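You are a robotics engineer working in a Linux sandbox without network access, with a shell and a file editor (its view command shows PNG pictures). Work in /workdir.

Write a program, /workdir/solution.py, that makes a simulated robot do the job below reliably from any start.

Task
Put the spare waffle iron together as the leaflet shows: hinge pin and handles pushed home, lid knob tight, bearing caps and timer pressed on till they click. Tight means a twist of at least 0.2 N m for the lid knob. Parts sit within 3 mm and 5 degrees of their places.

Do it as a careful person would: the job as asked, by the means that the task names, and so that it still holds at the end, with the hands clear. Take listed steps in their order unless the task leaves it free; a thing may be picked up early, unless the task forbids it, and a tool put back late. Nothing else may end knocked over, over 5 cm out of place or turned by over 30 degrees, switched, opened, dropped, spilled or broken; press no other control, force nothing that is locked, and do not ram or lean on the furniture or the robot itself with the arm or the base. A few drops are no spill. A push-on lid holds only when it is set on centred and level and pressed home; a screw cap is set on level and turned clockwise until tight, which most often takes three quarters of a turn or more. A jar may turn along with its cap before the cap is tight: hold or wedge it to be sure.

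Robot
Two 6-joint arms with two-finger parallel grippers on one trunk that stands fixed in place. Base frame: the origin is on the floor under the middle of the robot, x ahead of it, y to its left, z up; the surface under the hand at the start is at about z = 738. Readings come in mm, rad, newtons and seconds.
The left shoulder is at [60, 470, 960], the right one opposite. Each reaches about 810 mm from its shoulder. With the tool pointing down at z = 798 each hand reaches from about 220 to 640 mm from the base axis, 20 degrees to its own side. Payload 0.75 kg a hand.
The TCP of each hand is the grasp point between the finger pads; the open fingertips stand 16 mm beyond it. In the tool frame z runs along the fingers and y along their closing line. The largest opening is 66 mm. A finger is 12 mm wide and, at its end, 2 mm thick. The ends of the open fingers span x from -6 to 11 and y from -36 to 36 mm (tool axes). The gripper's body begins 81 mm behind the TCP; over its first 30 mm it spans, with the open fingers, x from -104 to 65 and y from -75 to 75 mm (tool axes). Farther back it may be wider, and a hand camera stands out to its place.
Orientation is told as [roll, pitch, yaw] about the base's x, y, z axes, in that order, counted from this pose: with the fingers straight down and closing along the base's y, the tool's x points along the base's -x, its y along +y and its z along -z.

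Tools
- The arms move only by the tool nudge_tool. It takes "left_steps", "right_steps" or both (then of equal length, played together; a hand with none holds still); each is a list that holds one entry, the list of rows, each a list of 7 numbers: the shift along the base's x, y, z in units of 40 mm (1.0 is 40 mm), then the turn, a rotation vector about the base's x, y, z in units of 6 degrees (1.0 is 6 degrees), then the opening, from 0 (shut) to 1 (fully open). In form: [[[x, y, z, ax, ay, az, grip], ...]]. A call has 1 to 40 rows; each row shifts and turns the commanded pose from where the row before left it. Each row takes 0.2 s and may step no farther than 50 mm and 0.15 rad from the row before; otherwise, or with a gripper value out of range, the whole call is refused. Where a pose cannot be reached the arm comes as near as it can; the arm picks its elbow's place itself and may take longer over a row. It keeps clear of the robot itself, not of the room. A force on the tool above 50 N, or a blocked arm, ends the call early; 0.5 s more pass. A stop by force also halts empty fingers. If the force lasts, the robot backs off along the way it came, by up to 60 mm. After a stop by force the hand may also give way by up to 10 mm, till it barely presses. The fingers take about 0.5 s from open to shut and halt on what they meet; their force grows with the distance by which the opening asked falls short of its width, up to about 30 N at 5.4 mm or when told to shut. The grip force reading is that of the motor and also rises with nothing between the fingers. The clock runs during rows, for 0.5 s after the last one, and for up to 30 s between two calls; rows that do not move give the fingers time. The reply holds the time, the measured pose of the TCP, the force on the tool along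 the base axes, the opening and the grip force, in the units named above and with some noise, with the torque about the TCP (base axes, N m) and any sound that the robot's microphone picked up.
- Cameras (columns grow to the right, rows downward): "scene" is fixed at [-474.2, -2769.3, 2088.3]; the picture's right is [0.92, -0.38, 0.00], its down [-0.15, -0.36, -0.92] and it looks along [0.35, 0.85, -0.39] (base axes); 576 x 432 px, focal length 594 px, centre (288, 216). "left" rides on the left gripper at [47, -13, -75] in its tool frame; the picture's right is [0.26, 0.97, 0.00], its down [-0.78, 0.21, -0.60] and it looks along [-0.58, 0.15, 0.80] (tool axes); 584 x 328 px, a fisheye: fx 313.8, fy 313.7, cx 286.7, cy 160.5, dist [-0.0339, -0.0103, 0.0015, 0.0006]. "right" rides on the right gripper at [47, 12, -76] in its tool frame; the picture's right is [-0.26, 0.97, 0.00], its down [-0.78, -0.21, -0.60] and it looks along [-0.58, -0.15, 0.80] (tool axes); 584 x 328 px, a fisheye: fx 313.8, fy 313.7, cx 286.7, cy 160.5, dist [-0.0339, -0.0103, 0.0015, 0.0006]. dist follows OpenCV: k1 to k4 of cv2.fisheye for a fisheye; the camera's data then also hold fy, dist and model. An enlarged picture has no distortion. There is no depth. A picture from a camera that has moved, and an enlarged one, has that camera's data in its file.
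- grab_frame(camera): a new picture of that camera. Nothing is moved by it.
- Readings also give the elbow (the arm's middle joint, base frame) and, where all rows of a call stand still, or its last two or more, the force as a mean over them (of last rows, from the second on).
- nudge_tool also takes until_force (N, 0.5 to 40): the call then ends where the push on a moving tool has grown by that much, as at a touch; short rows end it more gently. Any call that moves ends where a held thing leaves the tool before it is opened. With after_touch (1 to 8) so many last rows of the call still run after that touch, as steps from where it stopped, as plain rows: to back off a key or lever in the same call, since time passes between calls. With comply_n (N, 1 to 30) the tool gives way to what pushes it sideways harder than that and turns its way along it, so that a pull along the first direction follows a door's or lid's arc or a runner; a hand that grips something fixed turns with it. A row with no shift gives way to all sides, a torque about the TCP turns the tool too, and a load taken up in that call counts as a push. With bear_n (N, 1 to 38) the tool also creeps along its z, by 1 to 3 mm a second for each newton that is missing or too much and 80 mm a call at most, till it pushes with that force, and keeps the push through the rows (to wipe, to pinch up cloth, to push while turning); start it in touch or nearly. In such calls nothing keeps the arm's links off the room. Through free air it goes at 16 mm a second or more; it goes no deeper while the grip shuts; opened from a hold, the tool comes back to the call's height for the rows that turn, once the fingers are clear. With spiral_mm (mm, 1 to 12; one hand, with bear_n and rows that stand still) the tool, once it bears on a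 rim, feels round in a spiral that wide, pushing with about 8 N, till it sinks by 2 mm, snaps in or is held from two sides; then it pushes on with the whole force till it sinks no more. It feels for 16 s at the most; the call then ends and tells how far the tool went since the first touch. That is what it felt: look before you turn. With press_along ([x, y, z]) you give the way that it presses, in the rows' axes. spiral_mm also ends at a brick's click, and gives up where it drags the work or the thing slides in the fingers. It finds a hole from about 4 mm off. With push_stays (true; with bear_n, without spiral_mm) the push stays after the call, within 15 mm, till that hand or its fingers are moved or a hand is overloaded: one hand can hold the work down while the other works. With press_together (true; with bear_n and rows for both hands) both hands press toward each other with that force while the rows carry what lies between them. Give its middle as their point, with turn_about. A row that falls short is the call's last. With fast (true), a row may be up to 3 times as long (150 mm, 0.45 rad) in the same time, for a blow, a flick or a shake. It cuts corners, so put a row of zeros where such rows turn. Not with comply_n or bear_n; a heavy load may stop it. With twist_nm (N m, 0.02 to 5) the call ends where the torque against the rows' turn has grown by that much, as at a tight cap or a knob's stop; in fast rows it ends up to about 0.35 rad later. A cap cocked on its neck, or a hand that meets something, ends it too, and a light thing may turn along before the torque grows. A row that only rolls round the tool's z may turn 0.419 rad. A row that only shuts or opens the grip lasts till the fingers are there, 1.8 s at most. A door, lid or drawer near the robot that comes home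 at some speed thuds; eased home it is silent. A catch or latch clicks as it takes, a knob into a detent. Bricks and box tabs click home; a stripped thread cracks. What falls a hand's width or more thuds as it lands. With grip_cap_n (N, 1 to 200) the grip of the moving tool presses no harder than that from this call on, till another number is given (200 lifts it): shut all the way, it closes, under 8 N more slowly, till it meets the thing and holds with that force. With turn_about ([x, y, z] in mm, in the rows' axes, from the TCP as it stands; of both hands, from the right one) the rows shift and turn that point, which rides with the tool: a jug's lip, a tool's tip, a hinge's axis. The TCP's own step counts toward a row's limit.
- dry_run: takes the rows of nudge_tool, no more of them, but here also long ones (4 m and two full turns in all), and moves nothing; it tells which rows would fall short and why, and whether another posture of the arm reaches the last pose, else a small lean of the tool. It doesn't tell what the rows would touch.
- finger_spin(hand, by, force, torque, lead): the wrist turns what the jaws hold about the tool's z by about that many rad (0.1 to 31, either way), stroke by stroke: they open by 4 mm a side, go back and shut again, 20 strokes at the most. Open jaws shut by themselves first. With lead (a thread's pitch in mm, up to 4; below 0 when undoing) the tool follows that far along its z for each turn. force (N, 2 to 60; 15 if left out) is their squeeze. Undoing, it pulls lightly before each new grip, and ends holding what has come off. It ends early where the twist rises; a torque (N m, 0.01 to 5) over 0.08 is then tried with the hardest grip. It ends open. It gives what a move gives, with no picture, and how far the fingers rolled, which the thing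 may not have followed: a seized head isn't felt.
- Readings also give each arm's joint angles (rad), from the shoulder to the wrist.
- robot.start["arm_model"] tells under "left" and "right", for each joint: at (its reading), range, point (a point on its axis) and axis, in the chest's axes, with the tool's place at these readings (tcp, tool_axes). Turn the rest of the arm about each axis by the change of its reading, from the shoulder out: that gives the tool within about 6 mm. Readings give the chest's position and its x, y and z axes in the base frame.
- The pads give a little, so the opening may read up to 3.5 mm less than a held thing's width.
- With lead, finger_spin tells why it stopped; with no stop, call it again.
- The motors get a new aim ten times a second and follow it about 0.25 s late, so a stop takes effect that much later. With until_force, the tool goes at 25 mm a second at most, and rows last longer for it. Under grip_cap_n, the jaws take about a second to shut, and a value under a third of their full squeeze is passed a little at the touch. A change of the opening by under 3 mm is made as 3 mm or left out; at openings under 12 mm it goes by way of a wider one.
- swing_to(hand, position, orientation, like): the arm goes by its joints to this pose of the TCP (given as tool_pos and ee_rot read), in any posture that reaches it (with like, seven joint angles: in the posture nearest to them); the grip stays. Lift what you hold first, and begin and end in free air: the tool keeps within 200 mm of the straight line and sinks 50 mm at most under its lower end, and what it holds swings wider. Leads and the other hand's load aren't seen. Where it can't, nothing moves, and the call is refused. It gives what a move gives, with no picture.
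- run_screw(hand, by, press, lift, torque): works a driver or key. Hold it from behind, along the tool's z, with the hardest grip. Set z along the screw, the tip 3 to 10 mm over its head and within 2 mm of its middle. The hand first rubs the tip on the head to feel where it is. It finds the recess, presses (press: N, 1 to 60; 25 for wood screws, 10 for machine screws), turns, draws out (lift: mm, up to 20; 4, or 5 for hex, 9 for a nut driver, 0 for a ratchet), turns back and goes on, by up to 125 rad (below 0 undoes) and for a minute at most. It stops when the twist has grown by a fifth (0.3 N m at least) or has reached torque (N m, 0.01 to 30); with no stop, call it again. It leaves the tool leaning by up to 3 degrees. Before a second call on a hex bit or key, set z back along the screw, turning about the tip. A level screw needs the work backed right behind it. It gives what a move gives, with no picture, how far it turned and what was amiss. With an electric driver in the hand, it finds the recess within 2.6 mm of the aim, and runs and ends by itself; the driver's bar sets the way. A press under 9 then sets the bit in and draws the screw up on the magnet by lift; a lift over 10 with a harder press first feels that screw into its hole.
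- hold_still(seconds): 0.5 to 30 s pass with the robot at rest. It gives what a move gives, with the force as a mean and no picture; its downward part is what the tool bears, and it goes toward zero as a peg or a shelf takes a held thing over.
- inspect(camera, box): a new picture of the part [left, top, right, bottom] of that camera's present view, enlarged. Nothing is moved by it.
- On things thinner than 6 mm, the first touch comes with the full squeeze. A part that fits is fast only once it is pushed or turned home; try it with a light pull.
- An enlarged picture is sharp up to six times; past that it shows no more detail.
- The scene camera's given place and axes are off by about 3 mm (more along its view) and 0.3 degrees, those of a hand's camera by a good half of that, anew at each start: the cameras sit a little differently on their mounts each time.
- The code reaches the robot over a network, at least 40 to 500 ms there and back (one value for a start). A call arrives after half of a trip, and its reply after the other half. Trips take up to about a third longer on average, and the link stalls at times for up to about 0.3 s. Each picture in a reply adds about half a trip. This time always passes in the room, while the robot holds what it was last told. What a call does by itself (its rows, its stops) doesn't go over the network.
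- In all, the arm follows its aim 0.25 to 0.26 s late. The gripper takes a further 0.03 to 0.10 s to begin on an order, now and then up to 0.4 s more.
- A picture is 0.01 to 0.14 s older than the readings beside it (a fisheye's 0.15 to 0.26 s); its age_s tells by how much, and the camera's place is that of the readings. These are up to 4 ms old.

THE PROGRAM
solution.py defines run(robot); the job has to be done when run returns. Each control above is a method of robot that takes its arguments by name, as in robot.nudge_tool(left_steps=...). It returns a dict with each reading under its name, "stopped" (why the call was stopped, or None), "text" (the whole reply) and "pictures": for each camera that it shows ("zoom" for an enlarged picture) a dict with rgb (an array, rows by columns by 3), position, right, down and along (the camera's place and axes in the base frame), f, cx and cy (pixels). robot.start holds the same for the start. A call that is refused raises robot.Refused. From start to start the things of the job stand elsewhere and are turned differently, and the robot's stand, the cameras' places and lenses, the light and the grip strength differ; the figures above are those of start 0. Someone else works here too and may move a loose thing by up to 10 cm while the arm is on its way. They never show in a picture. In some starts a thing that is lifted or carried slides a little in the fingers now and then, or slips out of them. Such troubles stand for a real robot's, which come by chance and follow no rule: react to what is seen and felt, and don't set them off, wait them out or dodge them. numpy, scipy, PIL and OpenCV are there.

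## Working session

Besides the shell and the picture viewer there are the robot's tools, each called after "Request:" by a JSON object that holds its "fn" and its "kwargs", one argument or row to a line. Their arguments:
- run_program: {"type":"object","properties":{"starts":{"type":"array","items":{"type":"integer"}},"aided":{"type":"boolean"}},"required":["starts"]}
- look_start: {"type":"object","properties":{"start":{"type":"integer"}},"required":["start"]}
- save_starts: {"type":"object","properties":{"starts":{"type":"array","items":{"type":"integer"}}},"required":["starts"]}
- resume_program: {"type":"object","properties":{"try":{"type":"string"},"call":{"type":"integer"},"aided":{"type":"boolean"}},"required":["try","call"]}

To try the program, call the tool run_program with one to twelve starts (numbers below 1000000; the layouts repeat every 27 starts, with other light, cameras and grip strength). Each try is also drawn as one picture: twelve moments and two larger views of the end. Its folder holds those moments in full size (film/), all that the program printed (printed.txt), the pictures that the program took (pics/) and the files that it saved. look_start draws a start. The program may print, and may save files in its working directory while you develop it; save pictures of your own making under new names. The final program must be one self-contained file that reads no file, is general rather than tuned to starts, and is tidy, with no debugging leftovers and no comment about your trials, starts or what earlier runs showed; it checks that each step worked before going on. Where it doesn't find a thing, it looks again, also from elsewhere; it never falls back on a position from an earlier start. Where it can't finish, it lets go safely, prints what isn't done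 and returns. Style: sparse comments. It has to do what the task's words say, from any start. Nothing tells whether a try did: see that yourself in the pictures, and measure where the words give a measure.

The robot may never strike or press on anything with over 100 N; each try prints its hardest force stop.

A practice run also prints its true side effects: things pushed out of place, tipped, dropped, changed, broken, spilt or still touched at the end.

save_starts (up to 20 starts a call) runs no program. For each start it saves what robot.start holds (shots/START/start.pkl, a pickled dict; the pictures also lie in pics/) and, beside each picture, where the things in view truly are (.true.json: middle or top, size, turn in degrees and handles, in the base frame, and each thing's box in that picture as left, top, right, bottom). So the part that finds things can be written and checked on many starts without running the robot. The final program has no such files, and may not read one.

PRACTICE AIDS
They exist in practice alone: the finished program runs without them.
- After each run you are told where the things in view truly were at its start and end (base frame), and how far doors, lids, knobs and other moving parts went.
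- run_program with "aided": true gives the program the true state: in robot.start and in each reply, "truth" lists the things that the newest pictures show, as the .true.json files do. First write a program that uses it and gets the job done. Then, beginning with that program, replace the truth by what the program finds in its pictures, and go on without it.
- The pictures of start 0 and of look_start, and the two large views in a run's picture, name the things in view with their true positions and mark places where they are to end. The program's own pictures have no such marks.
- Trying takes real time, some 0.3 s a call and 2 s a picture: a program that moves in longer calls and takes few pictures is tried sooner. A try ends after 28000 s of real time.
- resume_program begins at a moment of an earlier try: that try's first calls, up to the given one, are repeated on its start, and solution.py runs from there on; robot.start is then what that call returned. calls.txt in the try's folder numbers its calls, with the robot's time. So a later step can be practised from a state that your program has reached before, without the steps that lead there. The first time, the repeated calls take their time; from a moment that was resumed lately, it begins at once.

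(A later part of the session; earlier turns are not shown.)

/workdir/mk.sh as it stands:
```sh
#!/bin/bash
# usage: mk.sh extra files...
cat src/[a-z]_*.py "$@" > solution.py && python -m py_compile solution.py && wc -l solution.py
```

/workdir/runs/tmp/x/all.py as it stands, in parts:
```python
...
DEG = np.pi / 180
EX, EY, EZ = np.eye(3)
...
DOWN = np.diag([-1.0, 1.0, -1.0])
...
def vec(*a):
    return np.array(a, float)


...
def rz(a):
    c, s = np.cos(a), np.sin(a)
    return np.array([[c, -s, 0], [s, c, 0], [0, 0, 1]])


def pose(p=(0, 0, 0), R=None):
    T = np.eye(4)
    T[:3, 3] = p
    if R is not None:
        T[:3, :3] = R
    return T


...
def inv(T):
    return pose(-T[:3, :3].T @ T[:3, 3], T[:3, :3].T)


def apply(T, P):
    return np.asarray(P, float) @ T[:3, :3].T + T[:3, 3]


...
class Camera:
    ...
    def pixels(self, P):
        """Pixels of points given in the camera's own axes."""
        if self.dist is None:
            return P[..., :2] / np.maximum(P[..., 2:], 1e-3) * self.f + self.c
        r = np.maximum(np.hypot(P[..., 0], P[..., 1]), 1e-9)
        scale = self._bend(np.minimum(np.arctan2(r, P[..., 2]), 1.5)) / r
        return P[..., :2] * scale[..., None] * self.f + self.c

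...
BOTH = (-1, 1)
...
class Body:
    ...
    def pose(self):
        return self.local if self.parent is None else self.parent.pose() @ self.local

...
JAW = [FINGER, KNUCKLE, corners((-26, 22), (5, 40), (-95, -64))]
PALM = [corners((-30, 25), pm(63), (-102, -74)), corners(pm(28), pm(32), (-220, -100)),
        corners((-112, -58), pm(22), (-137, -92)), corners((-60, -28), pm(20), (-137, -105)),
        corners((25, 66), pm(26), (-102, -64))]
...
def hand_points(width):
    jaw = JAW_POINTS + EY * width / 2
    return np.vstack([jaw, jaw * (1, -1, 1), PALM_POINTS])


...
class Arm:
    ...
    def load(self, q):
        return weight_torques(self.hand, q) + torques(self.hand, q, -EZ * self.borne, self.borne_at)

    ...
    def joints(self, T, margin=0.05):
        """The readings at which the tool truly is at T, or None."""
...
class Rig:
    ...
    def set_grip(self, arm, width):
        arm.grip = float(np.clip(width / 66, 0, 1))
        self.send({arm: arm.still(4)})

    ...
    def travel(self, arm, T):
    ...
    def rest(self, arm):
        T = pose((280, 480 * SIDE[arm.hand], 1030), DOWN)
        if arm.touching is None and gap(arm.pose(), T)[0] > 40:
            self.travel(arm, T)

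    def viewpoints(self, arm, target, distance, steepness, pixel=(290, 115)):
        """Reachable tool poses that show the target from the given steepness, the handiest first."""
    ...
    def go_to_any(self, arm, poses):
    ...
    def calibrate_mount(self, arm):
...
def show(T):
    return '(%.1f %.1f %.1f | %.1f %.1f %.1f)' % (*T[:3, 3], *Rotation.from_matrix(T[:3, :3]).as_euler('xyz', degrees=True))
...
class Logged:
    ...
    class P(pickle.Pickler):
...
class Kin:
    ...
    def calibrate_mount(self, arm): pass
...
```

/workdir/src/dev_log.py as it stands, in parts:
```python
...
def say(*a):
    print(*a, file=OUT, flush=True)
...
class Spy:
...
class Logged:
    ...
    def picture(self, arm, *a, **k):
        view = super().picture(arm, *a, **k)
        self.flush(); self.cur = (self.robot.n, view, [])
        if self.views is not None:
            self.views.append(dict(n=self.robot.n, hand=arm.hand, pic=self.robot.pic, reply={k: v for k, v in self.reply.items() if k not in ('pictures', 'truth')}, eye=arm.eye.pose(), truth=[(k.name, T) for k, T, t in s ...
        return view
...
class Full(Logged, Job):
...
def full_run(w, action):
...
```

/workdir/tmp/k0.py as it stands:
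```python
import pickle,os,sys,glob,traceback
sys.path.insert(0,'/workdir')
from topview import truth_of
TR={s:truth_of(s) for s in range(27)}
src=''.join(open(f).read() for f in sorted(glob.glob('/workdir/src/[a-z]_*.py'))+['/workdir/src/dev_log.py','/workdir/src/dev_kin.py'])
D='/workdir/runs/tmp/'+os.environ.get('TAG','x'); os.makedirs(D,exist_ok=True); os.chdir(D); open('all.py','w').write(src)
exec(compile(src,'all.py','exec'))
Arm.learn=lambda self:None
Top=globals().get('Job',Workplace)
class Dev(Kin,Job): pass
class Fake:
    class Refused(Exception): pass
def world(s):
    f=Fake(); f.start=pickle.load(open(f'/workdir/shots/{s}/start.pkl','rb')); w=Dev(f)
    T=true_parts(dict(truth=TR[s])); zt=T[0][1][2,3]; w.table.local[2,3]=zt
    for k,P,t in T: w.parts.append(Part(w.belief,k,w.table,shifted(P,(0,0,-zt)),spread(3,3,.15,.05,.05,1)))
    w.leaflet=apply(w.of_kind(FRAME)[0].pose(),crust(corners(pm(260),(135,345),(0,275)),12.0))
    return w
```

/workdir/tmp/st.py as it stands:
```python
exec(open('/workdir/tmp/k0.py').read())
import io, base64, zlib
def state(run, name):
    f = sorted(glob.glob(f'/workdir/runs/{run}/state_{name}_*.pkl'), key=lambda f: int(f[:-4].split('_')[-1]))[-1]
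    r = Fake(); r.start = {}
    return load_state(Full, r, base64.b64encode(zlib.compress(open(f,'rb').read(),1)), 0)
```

View /workdir/tmp/a.png

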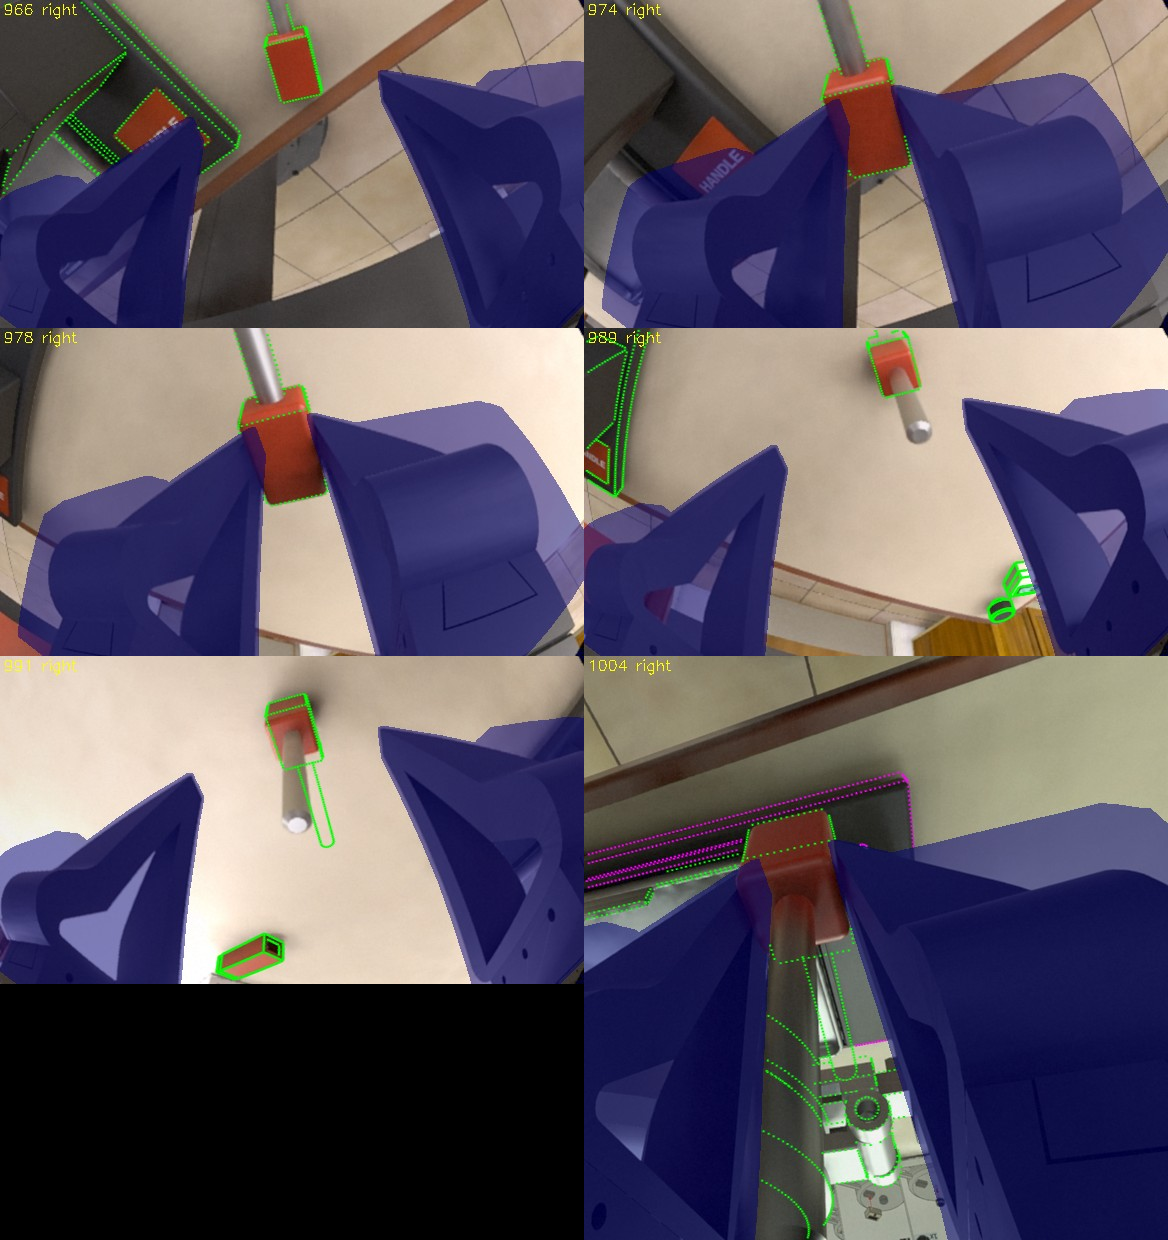

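```bash
cd /workdir && cat src/dev_log.py | head -120; cat src/h_world.py
```

```text
import pickle, time, copy
np.set_printoptions(suppress=True, precision=2, linewidth=200)
OUT = open("out.txt", "w")
def say(*a):
    print(*a, file=OUT, flush=True)
NAMES = {'waffle iron frame': (FRAME, 0), 'drip pan': (PAN, 0), 'bearing block': (BLOCK, 0), 'iron housing': (HOUSING, -41), 'eared waffle grid': (EARED, 0),
         'bossed waffle grid': (BOSSED, 0), 'iron lid': (LID, -62.5), 'hinge pin': (PIN, 0), 'iron handle': (HANDLE, 0), 'bearing cap': (CAP, 0), 'lid knob': (KNOB, 0), 'clip-on timer': (TIMER, 0)}
def true_parts(reply):
    return [(NAMES[t['name']][0], flat(*t['centre'][:2], t['foot_top_z'][0], t['yaw'] * DEG) @ flat(NAMES[t['name']][1], 0, 0), t) for t in reply.get('truth', []) if t['name'] in NAMES]
def show(T):
    return '(%.1f %.1f %.1f | %.1f %.1f %.1f)' % (*T[:3, 3], *Rotation.from_matrix(T[:3, :3]).as_euler('xyz', degrees=True))
class Spy:
    def __init__(self, robot):
        self.robot, self.start, self.Refused, self.n, self.truth, self.pic = robot, robot.start, robot.Refused, 0, true_parts(robot.start), None
    def __getattr__(self, name):
        def call(**kw):
            r = getattr(self.robot, name)(**kw); self.n += 1
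            if r.get('truth'):
                new = true_parts(r)
                for k in {k for k, _, _ in new}:
                    mine, old = [t for t in new if t[0] is k], [t for t in self.truth if t[0] is k]
                    for t in mine:
                        if old: old.pop(int(np.argmin([gap(o[1], t[1])[0] for o in old])))
                    self.truth = [t for t in self.truth if t[0] is not k] + mine + old
            if r.get('pictures'): self.pic = list(r['pictures'].values())[0]
            extra = {k: v for k, v in r.items() if not k.startswith(("left_", "right_", "chest", "stopped in")) and k not in ("text", "pictures", "truth", "time", "head pan, tilt") and v is not None and 'times;' not in k and 'joints allow' not in k and k not in ('taken', 'stops so far')}
            if extra: say('   !! call', self.n, name, str(extra)[:420])
            return r
        return call
class Logged:
    views = None
    def picture(self, arm, *a, **k):
        view = super().picture(arm, *a, **k)
        self.flush(); self.cur = (self.robot.n, view, [])
        if self.views is not None:
            self.views.append(dict(n=self.robot.n, hand=arm.hand, pic=self.robot.pic, reply={k: v for k, v in self.reply.items() if k not in ('pictures', 'truth')}, eye=arm.eye.pose(), truth=[(k.name, T) for k, T, t in self.robot.truth]))
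        return view
    def flush(self):
        if getattr(self, 'cur', None):
            n, view, marks = self.cur
            im = (255 * (view.rgb / 255.) ** 0.75).astype(np.uint8); im[~view.free] = im[~view.free] // 2 + np.uint8([0, 0, 60])
            for uv, good in marks:
                for u in uv: cv2.circle(im, tuple(np.round(u * 8).astype(int)), 4, (0, 255, 0) if good else (255, 0, 255), -1, cv2.LINE_AA, 3)
            cv2.putText(im, '%d %s' % (n, view.arm.hand), (3, 14), 0, 0.5, (255, 255, 0))
            cv2.imwrite('v%04d.jpg' % n, im[..., ::-1], [cv2.IMWRITE_JPEG_QUALITY, 90]); self.cur = None
    def record(self, view, part, fit, good):
        if getattr(self, 'cur', None) and self.cur[1] is view: self.cur[2].append((fit.trace().uv, good))
        name = part.kind.name if hasattr(part, 'kind') else 'fingers'
        err = ''
        ts = [T for k, T, t in self.robot.truth if hasattr(part, 'kind') and k is part.kind]
        if ts:
            P = part.pose(); T = min(ts, key=lambda T: np.linalg.norm(T[:3, 3] - P[:3, 3]))
            err = 'err %s %.1f' % (P[:3, 3] - T[:3, 3], wrap(yaw_of(P) - yaw_of(T), 2 * np.pi / part.kind.turns if part.kind.turns else 1e-9) / DEG)
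        say('    v%d %s %-13s %s m%.2f n%3d s%4.1f d%s %s' % (self.robot.n, view.arm.hand[0], name, 'ok ' if good else 'BAD', fit.match, fit.shown, fit.strain, show(inv(fit.C0) @ fit.C), err))
    def noted(self, view, trials):
        for t in sorted(trials, key=lambda t: -t.rank)[:4]:
            fit, kind = t.fit, t.kind
            if t.rank > 0.3:
                P = view.arm.eye.pose() @ fit.C
                k, B, _ = min(self.robot.truth, key=lambda t: np.linalg.norm(t[1][:2, 3] - P[:2, 3]), default=(kind, P, 0))
                say('      try v%d %-13s r%.2f %s m%.2f n%3d s%4.1f tint %.2f sh%s f%s at %s  true %s %.0f mm %.0f deg' % (self.robot.n, kind.name, t.rank, 'GOOD' if t.good else 'no  ', fit.match, fit.shown, fit.strain, tint(view, kind, fit.C), *by_pieces(fit, kind), P[:2, 3].round(), k.name, np.linalg.norm(B[:2, 3] - P[:2, 3]), wrap(yaw_of(P) - yaw_of(B), 2 * np.pi / (kind.turns or 99)) / DEG))
    def noted_end(self, view, part, k, pixels, shown):
        say('      end v%d k%d px %.0f shown %.2f sense %.2f' % (self.robot.n, k, pixels, shown, part.sense))
    def advanced(self, arm, goal, way, force):
        say('      adv c%d %s F%.1f left %.1f off %s w%.1f f%s dq%s' % (self.robot.n, arm.hand[0], force, (goal()[:3, 3] - arm.pose()[:3, 3]) @ way, show(pose(arm.pose()[:3, 3] - goal()[:3, 3], arm.pose()[:3, :3] @ goal()[:3, :3].T)), arm.width, arm.force.round(), ((arm.aim + arm.sag(arm.q) - arm.q) / DEG).round(1)))
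    def take(self, arm, part, grip):
        T = part.pose() @ grip.T
        say('== take', part.kind.name, arm.hand, 'c%d r %.0f tilt %.0f slant %.0f' % (self.robot.n, np.linalg.norm((T[:3, 3] - shoulder(arm.hand))[:2]), np.arccos(-T[2, 2] * .99999) / DEG, grip.slant / DEG))
        super().take(arm, part, grip)
        say('   held w%.1f' % arm.width, show(inv(pose(PAD)) @ part.local @ grip.shut @ pose(PAD)))
    moves = None
    def send(self, plans, **how):
        r = super().send(plans, **how)
        if self.moves is not None:
            for arm in plans:
                self.moves.append(dict(n=self.robot.n, hand=arm.hand, q=arm.q.copy(), aim=arm.aim.copy(), side=arm.side.copy(), load=arm.load(arm.q), free=arm.touching is None and r, bias=arm.bias.copy(), force=arm.force, moment=np.array(self.reply[arm.hand + '_moment']), sag=arm.sag(arm.q), pushing=arm.pushing))
        return r

def save_state(w, name):
    robot, w.robot, cur, w.cur, views, w.views = w.robot, None, getattr(w, 'cur', None), None, w.views, None
    kinds = {id(k): n for n, k in globals().items() if isinstance(k, Kind)}; shapes = {id(k.shape): n for n, k in globals().items() if isinstance(k, Kind)}
    class P(pickle.Pickler):
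        def persistent_id(self, o):
            if id(o) in kinds: return ('k', kinds[id(o)])
            if id(o) in shapes: return ('s', shapes[id(o)])
            if isinstance(o, type) and globals().get(o.__name__) is o: return ('c', o.__name__)
    with open('state_%s_%d.pkl' % (name, robot.n), 'wb') as f: P(f).dump({k: v for k, v in w.__dict__.items() if k not in ('moves', 'reply')})
    say('## saved', name, robot.n)
    w.robot, w.cur, w.views = robot, cur, views
def load_state(cls, robot, blob, n):
    import io, base64, zlib
    class U(pickle.Unpickler):
        def persistent_load(self, p):
            return globals()[p[1]].shape if p[0] == 's' else globals()[p[1]]
    w = cls.__new__(cls); w.__dict__.update(U(io.BytesIO(zlib.decompress(base64.b64decode(blob)))).load()); w.robot = Spy(robot); w.robot.n = n
    return w
def truth_init(w):
    zt = w.robot.truth[0][1][2, 3]
    for k, T, t in w.robot.truth:
        w.parts.append(Part(w.belief, k, w.table, shifted(T, (0, 0, -zt)), spread(3, 3, 0.15, 0.05, 0.05, 1)))
    w.leaflet = apply(w.of_kind(FRAME)[0].pose(), crust(corners(pm(260), (135, 345), (0, 275)), 12.0))
    for arm in w.arms: w.rest(arm)
    for arm in w.arms: w.calibrate_mount(arm)
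    for arm, spots in ((w.right, ((600, -170), (380, -150), (690, -640), (390, -560))), (w.left, ((600, -100), (380, -80), (400, 230), (680, 380)))):
        for spot in spots:
            w.go_to_any(arm, w.viewpoints(arm, vec(*spot, 740), 450, (70, 60, 50), (290, 150)))
            w.measure_all(w.picture(arm), within=620)
        w.rest(arm)
def finish(w):
    w.flush(); pickle.dump(w.moves, open('moves.pkl', 'wb'))
    if w.views is not None: pickle.dump(w.views, open('views.pkl', 'wb'))
def _report(self, seat):
    tr = ''; part = seat.part
    ts = [t for k, T, t in self.robot.truth if k is part.kind]
    if ts:
        t = min(ts, key=lambda t: np.linalg.norm(np.array(t['centre']) - part.centre()))
        tr = 'truth %s z%s yaw %s tilt %s' % (t['centre'], t['foot_top_z'], t['yaw'], t['tilt'])
    say('   REPORT c%d' % self.robot.n, part.kind.name, 'vs seat', show(inv(seat.pose()) @ part.pose()), tr)


# ---------------------------------------------------------------- moving and looking

class Trouble(Exception):
    """A step that did not work."""


class Missing(Trouble):
    """A part that is nowhere to be seen."""


class Part(Body):
    def __init__(self, belief, kind, parent, local, cov):
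        super().__init__(belief, parent, local, cov, kind.shape)
        self.kind, self.fitted, self.trust, self.sense, self.rested = kind, False, 1, 0.0, local

    def centre(self):
        return apply(self.pose(), self.shape.middle)

    def rides_on(self, body):
        return self.parent is body or (isinstance(self.parent, Part) and self.parent.rides_on(body))


def alike(kind, T):
    """All poses in which a part looks as at T."""
    turns = kind.turns or 24
    return [T @ flat(0, 0, 0, 2 * np.pi * k / turns) for k in range(turns)]


def seen_from(T, cov):
    """A covariance given at the pose T of a body's axes, in the body's own axes."""
    return adjoint(T) @ cov @ adjoint(T).T


def lying(local, shift, turn):
    return seen_from(pose(R=local[:3, :3].T), spread(shift, shift, 0.15, 0.05, 0.05, turn))


class Room:
    """What one arm and its load have to keep clear of."""

    def __init__(self, world, arm, partner=True, without=()):
        self.arm, self.floor, self.partner = arm, world.table.local[2, 3], partner
        other = world.other(arm)
        things = [apply(p.pose(), p.kind.skin) for p in world.parts if not p.rides_on(arm) and p not in without]
        self.things = cKDTree(np.vstack([world.leaflet] + things), balanced_tree=False)
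        self.other_hand = cKDTree(apply(other.pose(), hand_points(other.width)))
        self.other_limbs = cKDTree(other.limbs())

    def from_partner(self, q, P=None):
        P, limbs = apply(self.arm.pose(q), hand_points(66))[::3] if P is None else P, self.arm.limbs(q)
        return min(nearest(self.other_hand, P, 65).min() - 25, nearest(self.other_limbs, P, 110).min() - 70,
                   nearest(self.other_hand, limbs, 110).min() - 70, nearest(self.other_limbs, limbs, 150).min() - 110)

    def clearance(self, q, width, load=None):
        """How far the arm at q stays from everything, up to 40 mm; load is points in the tool's axes."""
        P = hand_points(width)
        slack = np.clip(-0.12 * (P[:, 2] + 15), 0, 9)
        if load is not None:
            P, slack = np.vstack([P, load]), np.r_[slack, np.zeros(len(load))]
        P = apply(self.arm.pose(q), P)
        apart = np.min([nearest(self.things, P, 50), P[:, 2] - self.floor, from_platform(P)], axis=0) - slack
        return min(self.from_partner(q, P[::3]) if self.partner else 40, apart.min(),
                   nearest(self.things, self.arm.limbs(q), 90).min() - 50, 40)


def nearest(tree, points, most):
    return tree.query(points, distance_upper_bound=most)[0]


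class Rig:
    """The robot with what it knows of the table."""

    def __init__(self, robot):
        self.robot, self.belief = robot, Belief()
        self.left, self.right = self.arms = [Arm(hand, robot.start, self.belief) for hand in SIDE]
        self.table = Body(self.belief, None, flat(0, 0, 740), spread(0, 0, 7, 0, 0, 0))
        self.parts, self.lost, self.leaflet = [], [], np.zeros((1, 3))
        self.clicks = self.pops = self.tries = 0

    def other(self, arm):
        return self.right if arm is self.left else self.left

    def note(self, reply):
        for arm in self.arms:
            arm.note(reply)
        self.reply = reply
        heard = str(reply.get("heard"))
        self.clicks += heard.count("snap") + heard.count("click")
        self.pops += heard.count("pop")
        return reply

    def send(self, plans, **how):
        """Plays rows for one or both arms; False if they were cut short."""
        count = max(len(rows) for rows in plans.values())
        for arm in plans:
            self.get_in_step(arm)
        for first in range(0, count, 40):
            steps = {arm.hand + "_steps": [(rows + arm.still(count - len(rows)))[first:first + 40]]
                     for arm, rows in plans.items()}
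            reply = self.note(self.robot.nudge_tool(**steps, **how))
            if reply["stopped"] or any("out of reach" in key for key in reply):
                for arm in self.arms:
                    arm.lose_track()
                for arm in self.arms:
                    if arm.held and "left the tool" in str(reply["stopped"]) and f"{arm.hand} hand" in reply["stopped"]:
                        arm.slipped = True
                        raise Trouble(f"the {arm.held.kind.name} slipped out")
                return False
        return True

    def get_in_step(self, arm):
        """Rows count from the robot's own aim; a swing on the spot makes that known again."""
        T, arm.astray = arm.astray, None
        if T is not None:
            try:
                self.note(self.robot.swing_to(
                    hand=arm.hand, position=T[:3, 3].tolist(), like=np.insert(arm.q, 2, 0).tolist(),
                    orientation=Rotation.from_matrix(T[:3, :3] @ DOWN).as_euler("xyz").tolist()))
            except self.robot.Refused:
                arm.astray = arm.command

    def set_grip(self, arm, width):
        arm.grip = float(np.clip(width / 66, 0, 1))
        self.send({arm: arm.still(4)})

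    def line(self, arm, A, B, step):
        far, turned = gap(A, B)
        n = int(max(far / step, turned * 300 / step)) + 1
        path = [arm.joints(blend(A, B, (k + 1) / n), 0.0) for k in range(n)]
        return None if any(q is None for q in path) else path

    def glide(self, arm, T, step=12.0, **how):
        """A straight move of the tool."""
        path = None if T is None else self.line(arm, arm.pose(), T, step)
        if path is None:
            raise Trouble(f"the {arm.hand} hand does not reach")
        free = self.send({arm: arm.rows(path) + arm.still(2)}, **how)
        if free and arm.touching is None:
            arm.learn()
        return free

    def play(self, arm, poses, push=(0, 0, 0)):
        """Goes through some poses, a row for each, with a steady push."""
        path = [arm.joints(T, 0.0) for T in poses]
        if any(q is None for q in path):
            raise Trouble(f"the {arm.hand} hand does not reach")
        arm.pushing = vec(*push)
        self.send({arm: arm.rows(path, [arm.pushing] * len(path)) + arm.still(1)})

    def settle(self, arm, goal, within=0.8, tries=4):
        """Repeats small moves till the tool is at the pose that goal() gives."""
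        for _ in range(tries):
            far, turned = gap(arm.pose(), goal())
            if far < within and turned < within * DEG:
                break
            self.glide(arm, goal(), 6.0)

    def load_of(self, arm):
        carried = [apply(inv(arm.pose()) @ p.pose(), p.kind.coarse) for p in self.parts if p.rides_on(arm)]
        return thinned(np.vstack(carried), 12.0) if carried else None

    def raised(self, arm, T, height):
        """A pose above T, drawn in towards the shoulder as far as it has to be."""
        inward = unit((shoulder(arm.hand) - T[:3, 3]) * (1, 1, 0))
        return next((B for B in (shifted(T, height * EZ + inward * d) for d in range(0, 200, 20))
                     if arm.joints(B) is not None), None)

    def climb(self, arm, q, aside, height, step):
        """Legs that lead from q a step aside and then straight up; None if they are out of reach."""
        legs, A = [], arm.pose(q)
        for shift, up in ((aside, min(height, 25) * (any(aside) and not aside[2])), (0 * aside, height)):
            if any(shift) or up:
                B = self.raised(arm, shifted(A, shift), up)
                legs.append(None if B is None else self.line(arm, A, B, step))
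                if legs[-1] is None:
                    return None
                A = B
        return legs

    def route(self, arm, q, room):
        """Legs of a way to q: up, across by the joints and down, with a step aside where that is needed."""
        load, step = self.load_of(arm), 34.0 if arm.held is None else 24.0
        width, dice, heights = max(arm.width, 66 * arm.grip), self.belief.dice, (0, 50, 110, 180, 260)
        ends = [(arm.pose(e)[:3, 3], min(room.clearance(e, width, load), 26) - 2) for e in (arm.q, q)]
        ways = [(-back * arm.pose()[:3, 2], a, 0 * EZ, b) for back in (0, 35)
                for a, b in sorted(((a, b) for a in heights for b in heights), key=sum)]
        ways += [(vec(*dice.randn(2), 0) * (50 + k / 2), dice.choice(heights),
                  vec(*dice.randn(2), 0) * 70 * (k % 3 == 2), dice.choice(heights)) for k in range(240)]
        best = (-99, None)
        for aside, up, beside, down in ways:
            rise, fall = self.climb(arm, arm.q, aside, up, 0.7 * step), self.climb(arm, q, beside, down, 0.7 * step)
            if rise is None or fall is None:
                continue
            a, fall = rise[-1][-1] if rise else arm.q, sum(fall, [q])[::-1]
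            n = int(max(np.abs(fall[0] - a) * (650, 650, 500, 300, 300, 270)) / step) + 1
            legs = rise + [list(np.linspace(a, fall[0], n + 1)[1:]), fall[1:]]
            path = sum(legs, [])
            worst = min([0] + [4 * (STRENGTH - arm.effort(p, arm.borne))
                               for before, p in zip([arm.q] + path, path) if arm.borne and p[1] < before[1]])
            for p in path[2::4] + path[::4] + path[1::2]:
                if worst < best[0]:
                    break
                need = min([26] + [c + 0.18 * np.linalg.norm(arm.pose(p)[:3, 3] - at) for at, c in ends])
                worst = min(worst, (room.clearance(p, width, load) - need) / (2 + 0.45 * max(need, 0)))
            if worst > best[0]:
                best = worst, legs
            if best[0] > -0.25 * any(aside) - 0.01:
                break
        return best[1] if best[0] > -1 - 0.3 * self.tries else None

    def travel(self, arm, T):
        q = arm.joints(T)
        legs = None if q is None else self.route(arm, q, Room(self, arm))
        if legs is None:
            raise Trouble(f"no free way for the {arm.hand} hand")
        arm.watched = None
        rows = sum((arm.rows(leg) + arm.still(2) for leg in legs if leg), [])
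        if not self.send({arm: rows}):
            raise Trouble(f"the {arm.hand} hand was stopped on its way")
        arm.learn()

    def rest(self, arm):
        T = pose((280, 480 * SIDE[arm.hand], 1030), DOWN)
        if arm.touching is None and gap(arm.pose(), T)[0] > 40:
            self.travel(arm, T)

    def viewpoints(self, arm, target, distance, steepness, pixel=(290, 115)):
        """Reachable tool poses that show the target from the given steepness, the handiest first."""
        ray = arm.eye.local[:3, :3] @ arm.lens.T[:3, :3].T @ arm.lens.rays(pixel)
        side = unit(np.cross(ray, EX))
        M = np.array([ray, side, np.cross(ray, side)])
        outward, found = np.arctan2(*(target - shoulder(arm.hand))[1::-1]), []
        for elevation in steepness:
            for bearing in outward + np.arange(-90, 91, 15) * DEG:
                for roll in (0, -0.5, 0.5):
                    R = rz(bearing) @ ry(elevation * DEG) @ rx(roll) @ M
                    T = pose(target - R @ (ray * distance + arm.eye.local[:3, 3]), R)
                    q = arm.joints(T, 0.12)
                    if q is not None and from_platform(np.linspace(target, target - R @ ray * distance, 20)).min() > 30:
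                        found.append((abs(q[3]) + 0.5 * abs(q[5]) + 0.015 * abs(elevation - steepness[0]), T))
        return [T for _, T in sorted(found, key=lambda f: f[0])]

    def go_to_any(self, arm, poses):
        room = Room(self, arm)
        for T in poses:
            if room.clearance(arm.joints(T), 66, self.load_of(arm)) > 25:
                try:
                    self.travel(arm, T)
                    return True
                except Trouble:
                    pass
        return False

    def picture(self, arm, at=None, size=None):
        """A view of the hand's camera; if a point is given, enlarged to so many mm around it."""
        limit, half = vec(*arm.lens.rgb.shape[1::-1]), np.inf
        if at is not None:
            P = apply(inv(arm.eye.pose()), at)
            half = max(size / 2 * arm.lens.f[0] / np.linalg.norm(P), 45)
        if half > 0.7 * limit[1]:
            pic = self.robot.grab_frame(camera=arm.hand)["pictures"][arm.hand]
        else:
            half = min(half, limit[1] / 2)
            middle = np.clip(arm.lens.pixels(P), half, limit - half)
            box = np.r_[middle - half, middle + half].astype(int).tolist()
            pic = self.robot.inspect(camera=arm.hand, box=box)["pictures"]["zoom"]
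        view = View(pic)
        view.arm = arm
        arm.mask(view)
        return view

    def pictures(self, arms, at, size):
        """Views of a point by those hands that have it before their cameras."""
        for arm in arms:
            P = apply(inv(arm.eye.pose()), at)
            off = np.abs(arm.lens.pixels(P) - arm.lens.c) - 0.3 * size * arm.lens.f[0] / np.linalg.norm(P)
            if np.all(off < arm.lens.c) and np.linalg.norm(P) < 700:
                yield self.picture(arm, at, size)

    def in_the_way(self, view, part):
        back, other = inv(view.arm.eye.pose()), self.other(view.arm)
        sight = unit(apply(back, part.centre()))
        near = [(p.shape, back @ p.pose()) for p in self.parts if p is not part and np.linalg.norm(
            np.cross(sight, apply(back, p.centre()))) < p.shape.size + part.shape.size]
        return near + [(hand_shape(other.width), back @ other.pose())]

    def expect(self, view, part):
        C, _, S = self.belief.relative(view.arm.eye, part)
        return Fit(view, part.shape, C, S, self.in_the_way(view, part))

    def measure(self, view, part, least=0.41):
        """Fits a part to a view and takes that in; None if the view does not show enough of it."""
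        fit = self.expect(view, part)
        if fit.trace().weight.sum() < 14:
            return None
        fit = fit.best(self.belief.dice)
        good = bool(fit.shown > 12 and fit.match - 0.006 * fit.strain > least and fit.strain < 35)
        if good:
            self.belief.take(view.arm.eye, part, fit)
        self.record(view, part, fit, good)
        return good

    def record(self, view, part, fit, good):
        pass

    def search(self, view, parts, loosen, leeways=(3, 8)):
        """Measures parts; if none of them fits, again with the leeway that loosen gives."""
        results = [self.measure(view, p) for p in parts]
        if any(results) or all(r is None for r in results):
            return any(results)
        kept = self.belief.P.copy()
        for much in leeways:
            loosen(much)
            if any([self.measure(view, p, 0.46 + 0.004 * much) for p in parts]):
                return True
        self.belief.P = kept
        return False

    def unsettle(self, much=1.0):
        """A touch may have shifted the work, and its parts within their play."""
        play = {FRAME: spread(1, 1, 0.02, 0.01, 0.01, 0.4) * much ** 2, HOUSING: spread(0.5, 0.1, 0.1, 0.2, 0.03, 0.03),
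                LID: seen_from(pose((-116, 0, 10)), spread(0.3, 0.3, 0.1, 0.1, 0.05, 0.5))}
        for part in self.parts:
            if part.fitted:
                part.loosen(play.get(part.kind, spread(0.2, 0.2, 0.1, 0.2, 0.2, 0.3)))

    def measure_work(self, view, but=None, leeways=(3, 8)):
        """Measures what is built so far, beginning with the parts that show most."""
        shown = {p: self.expect(view, p).trace(2000).weight.sum() for p in self.parts if p.fitted and p is not but}
        built = sorted((p for p in shown if shown[p] >= 14), key=lambda p: -shown[p])
        seen = self.search(view, built[:2], self.unsettle, leeways)
        return any([self.measure(view, p) for p in built[2:]]) or seen

    def lose(self, part):
        self.parts.remove(part)
        self.lost.append(part)
        part.fitted = False
        return Trouble(f"the {part.kind.name} is not where it was")

    def calibrate_mount(self, arm):
        for width in (40, 66):
            self.set_grip(arm, width)
            view = self.picture(arm, arm.pose()[:3, 3], 95)
            view.free = view.rgb.max(2) > 0
            C, _, S = self.belief.relative(arm.eye, arm.fingers)
            fit = Fit(view, finger_edges(arm.width), C, S).best(self.belief.dice)
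            if fit.match > 0.45:
                self.belief.take(arm.eye, arm.fingers, fit)
            self.record(view, arm.fingers, fit, fit.match > 0.45)
```

```bash
cd /workdir; cat > tmp/b1.py <<'EOF'
exec(open('/workdir/tmp/st.py').read())
w=state('055_start54','s10'); arm=w.right
M=pickle.load(open('/workdir/runs/055_start54/moves.pkl','rb'))
for m in M:
    if 974<=m['n']<=988 and m['hand']=='right':
        T=arm.pose(m['q']); P=hand_points(19); B=apply(T,P)
        near=[]
        for p in w.parts:
            d,i=cKDTree(apply(p.pose(),p.kind.skin)).query(B); k=d.argmin()
            near.append((round(d[k]),p.kind.name,P[k].round().tolist()))
        A=arm.pose(m['aim']+m['sag'])
        print(m['n'],show(T),'aim',A[:3,3].round(),'q',m['q'].round(2),'f',m['force'].round(),'M',m['moment'],sorted(near)[:2])
EOF
python tmp/b1.py; ls runs/055_start54/pics | sed -n '1,3p'; ls runs/055_start54/film
```

```text
977 (490.8 -432.8 801.4 | 178.4 -0.3 54.3) aim [ 484. -436.  783.] q [0.07 0.49 1.79 0.06 0.83 2.22] f [-7. -2. 28.] M [0.94 2.12 0.37] [(17, 'handle', [-12.0, -63.0, -79.0]), (20, 'lid', [-12.0, -63.0, -93.0])]
979 (493.8 -431.7 802.5 | 177.6 -0.4 55.5) aim [ 490. -435.  791.] q [0.07 0.49 1.79 0.05 0.82 2.21] f [ 0. -1.  6.] M [0.22 0.14 0.16] [(18, 'handle', [-12.0, -63.0, -79.0]), (21, 'lid', [-12.0, -63.0, -93.0])]
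981 (491.0 -436.0 802.9 | 177.1 1.1 53.8) aim [ 479. -438.  781.] q [0.07 0.49 1.79 0.01 0.83 2.27] f [ 0. -1. 26.] M [0.89 1.9  0.17] [(17, 'handle', [-12.0, -63.0, -79.0]), (20, 'lid', [-12.0, -63.0, -93.0])]
982 (490.7 -436.3 803.1 | 177.0 1.2 53.5) aim [ 478. -438.  787.] q [0.07 0.49 1.79 0.01 0.83 2.28] f [ 8. -1. 19.] M [0.81 1.33 0.1 ] [(17, 'handle', [-12.0, -63.0, -79.0]), (20, 'lid', [-12.0, -63.0, -93.0])]
983 (489.1 -437.1 803.5 | 177.0 1.3 52.8) aim [ 478. -438.  789.] q [0.07 0.48 1.8  0.01 0.83 2.29] f [13. -0. 12.] M [0.46 1.52 0.06] [(16, 'handle', [-12.0, -63.0, -79.0]), (19, 'lid', [-12.0, -63.0, -93.0])]
984 (488.3 -437.1 802.9 | 177.1 1.3 52.8) aim [ 475. -437.  784.] q [0.07 0.48 1.8  0.01 0.83 2.29] f [ 8. -1. 21.] M [0.69 1.64 0.03] [(16, 'handle', [-12.0, -63.0, -79.0]), (18, 'lid', [-12.0, -63.0, -93.0])]
985 (488.3 -436.9 802.8 | 177.3 1.2 52.8) aim [ 484. -438.  791.] q [0.07 0.48 1.8  0.01 0.83 2.28] f [-4. -0. 14.] M [0.42 1.33 0.06] [(16, 'handle', [-12.0, -63.0, -79.0]), (19, 'lid', [-12.0, -63.0, -93.0])]
986 (488.5 -436.8 802.8 | 177.3 1.3 52.9) aim [ 484. -438.  791.] q [0.07 0.48 1.8  0.01 0.83 2.28] f [-7. -1. 14.] M [ 0.56  0.72 -0.01] [(16, 'handle', [-12.0, -63.0, -79.0]), (19, 'lid', [-12.0, -63.0, -93.0])]
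987 (484.7 -437.5 819.2 | 177.8 1.9 52.6) aim [ 488. -437.  827.] q [0.07 0.45 1.79 0.01 0.88 2.29] f [ 0.  0. -7.] M [-0.02 -0.31  0.02] [(18, 'lid', [-12.0, -63.0, -79.0]), (26, 'handle', [-12.0, -63.0, -79.0])]
988 (481.6 -438.3 832.4 | 178.4 2.5 52.5) aim [ 485. -438.  839.] q [0.07 0.42 1.79 0.01 0.93 2.28] f [-0. -0. -7.] M [ 0.02 -0.28 -0.02] [(21, 'lid', [-12.0, -63.0, -79.0]), (34, 'handle', [-12.0, -50.0, -64.0])]
000_left.json
000_left.png
000_right.json
00_0s.png
01_60s.png
02_176s.png
03_292s.png
04_472s.png
05_724s.png
06_1126s.png
07_1387s.png
08_1714s.png
09_2111s.png
10_2880s.png
11_3078s.png
```

```bash
cd /workdir && sed -n '120,177p' src/dev_log.py | grep -n "class Full\|def full_run" ; cat > exp20.py <<'EOF'

def run(robot):
    w = Full(Spy(robot)); w.moves = []
    def go():
        for arm in w.arms: w.rest(arm)
        for arm in w.arms: w.calibrate_mount(arm)
        r, l = w.right, w.left
        spot = vec(400, -40, 1080)
        poses = w.viewpoints(l, spot, 300, (5, 10, 20, 30))
        say(len(poses)); w.go_to_any(l, poses)
        bearing = np.arctan2(*(spot - l.eye.pose()[:3, 3])[1::-1])
        for j, turn in enumerate((0, 90, 180)):
            T = pose((400, -40, 1000), rz(bearing + turn * DEG) @ DOWN)
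            if r.joints(T) is None: say('no', turn); continue
            w.travel(r, T)
            for width in (66, 20):
                w.set_grip(r, width)
                v = w.picture(l, spot, 300)
                im = v.rgb.copy().astype(np.uint8)
                im = (255 * (im / 255.) ** 0.6).astype(np.uint8)
                cv2.imwrite('raw%d_%d.png' % (j, width), im[..., ::-1])
                back = inv(l.eye.pose()) @ r.pose()
                for P in PALM + [(J + EY * r.width / 2) * (1, k, 1) for J in JAW for k in BOTH]:
                    uv = v.cam.pixels(apply(back, P)).round().astype(np.int32)
                    cv2.polylines(im, [cv2.convexHull(uv)], True, (0, 255, 0), 1)
                cv2.imwrite('hand%d_%d.png' % (j, width), im[..., ::-1])
                pickle.dump((w.robot.pic, back, r.width), open('hand%d_%d.pkl' % (j, width), 'wb'))
    full_run(w, go)
EOF
./mk.sh src/dev_log.py exp20.py
```

```text
7:class Full(Logged, Job):
33:def full_run(w, action):
3809 solution.py
```

Request:
{"fn": "run_program", "kwargs": {
  "starts": [0],
  "aided": true
}}

```text
start 0: the program ran to its end; ended at 62 s after 31 calls; force stops 0; side effects: none; picture: runs/056_start0/film.png
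truly, at the start (base frame, mm): waffle iron frame middle [591.0, -113.0, 790.0], turned -84.0 degrees; drip pan middle [762.0, -538.0, 754.0], turned -130.0 degrees; bearing block middle [337.0, -168.0, 758.0], turned -98.0 degrees; bearing block middle [457.0, -282.0, 758.0], turned 61.0 degrees; iron housing middle [337.0, 285.0, 762.0], turned 95.0 degrees; eared waffle grid middle [585.0, 185.0, 750.0], turned -87.0 degrees; bossed waffle grid middle [655.0, 442.0, 767.0], turned -12.0 degrees; iron lid middle [451.0, -560.0, 761.0], turned -77.0 degrees; hinge pin middle [332.0, -307.0, 748.0], turned -157.0 degrees; iron handle middle [393.0, -88.0, 748.0], turned -22.0 degrees; iron handle middle [699.0, -331.0, 748.0], turned -7.0 degrees; bearing cap middle [373.0, 3.0, 756.0], turned -58.0 degrees; bearing cap middle [272.0, -40.0, 756.0], turned 150.0 degrees; lid knob middle [310.0, -112.0, 748.0], turned -140.0 degrees; clip-on timer middle [423.0, -191.0, 748.0], turned -64.0 degrees
truly, at the end (base frame, mm): waffle iron frame middle [591.0, -113.0, 790.0], turned -84.0 degrees; drip pan middle [762.0, -538.0, 754.0], turned -130.0 degrees; bearing block middle [337.0, -168.0, 758.0], turned -98.0 degrees; bearing block middle [457.0, -282.0, 758.0], turned 61.0 degrees; iron housing middle [337.0, 285.0, 762.0], turned 95.0 degrees; eared waffle grid middle [585.0, 185.0, 750.0], turned -87.0 degrees; bossed waffle grid middle [655.0, 442.0, 767.0], turned -12.0 degrees; iron lid middle [451.0, -560.0, 761.0], turned -77.0 degrees; hinge pin middle [332.0, -307.0, 748.0], turned -157.0 degrees; iron handle middle [393.0, -88.0, 748.0], turned -22.0 degrees; iron handle middle [699.0, -331.0, 748.0], turned -7.0 degrees; bearing cap middle [373.0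, 3.0, 756.0], turned -58.0 degrees; bearing cap middle [272.0, -40.0, 756.0], turned 150.0 degrees; lid knob middle [310.0, -112.0, 748.0], turned -140.0 degrees; clip-on timer middle [423.0, -191.0, 748.0], turned -64.0 degrees
```

```bash
cd /workdir && tail -5 runs/056_start0/out.txt; ls runs/056_start0/hand*.png; rm -f tmp/a.png; python - <<'EOF'
import cv2,glob,numpy as np
fs=sorted(glob.glob('/workdir/runs/056_start0/hand*.png'))
ims=[cv2.resize(cv2.imread(f),(520,520)) for f in fs]
rows=[np.hstack(ims[i:i+2]) for i in range(0,len(ims),2)]
cv2.imwrite('/workdir/tmp/a.png',np.vstack(rows))
EOF
```

```text
    v8 l fingers       ok  m0.87 n167 s 0.3 d(-0.0 -0.0 0.0 | 0.1 0.0 0.0) 
    v10 r fingers       ok  m0.88 n177 s 2.8 d(-0.0 1.3 2.7 | 0.0 0.0 -0.1) 
    v12 r fingers       ok  m0.88 n166 s 1.2 d(-0.2 -0.1 0.6 | 0.0 0.1 -0.1) 
87
FINISHED
runs/056_start0/hand0_20.png
runs/056_start0/hand0_66.png
runs/056_start0/hand1_20.png
runs/056_start0/hand1_66.png
runs/056_start0/hand2_20.png
runs/056_start0/hand2_66.png
```

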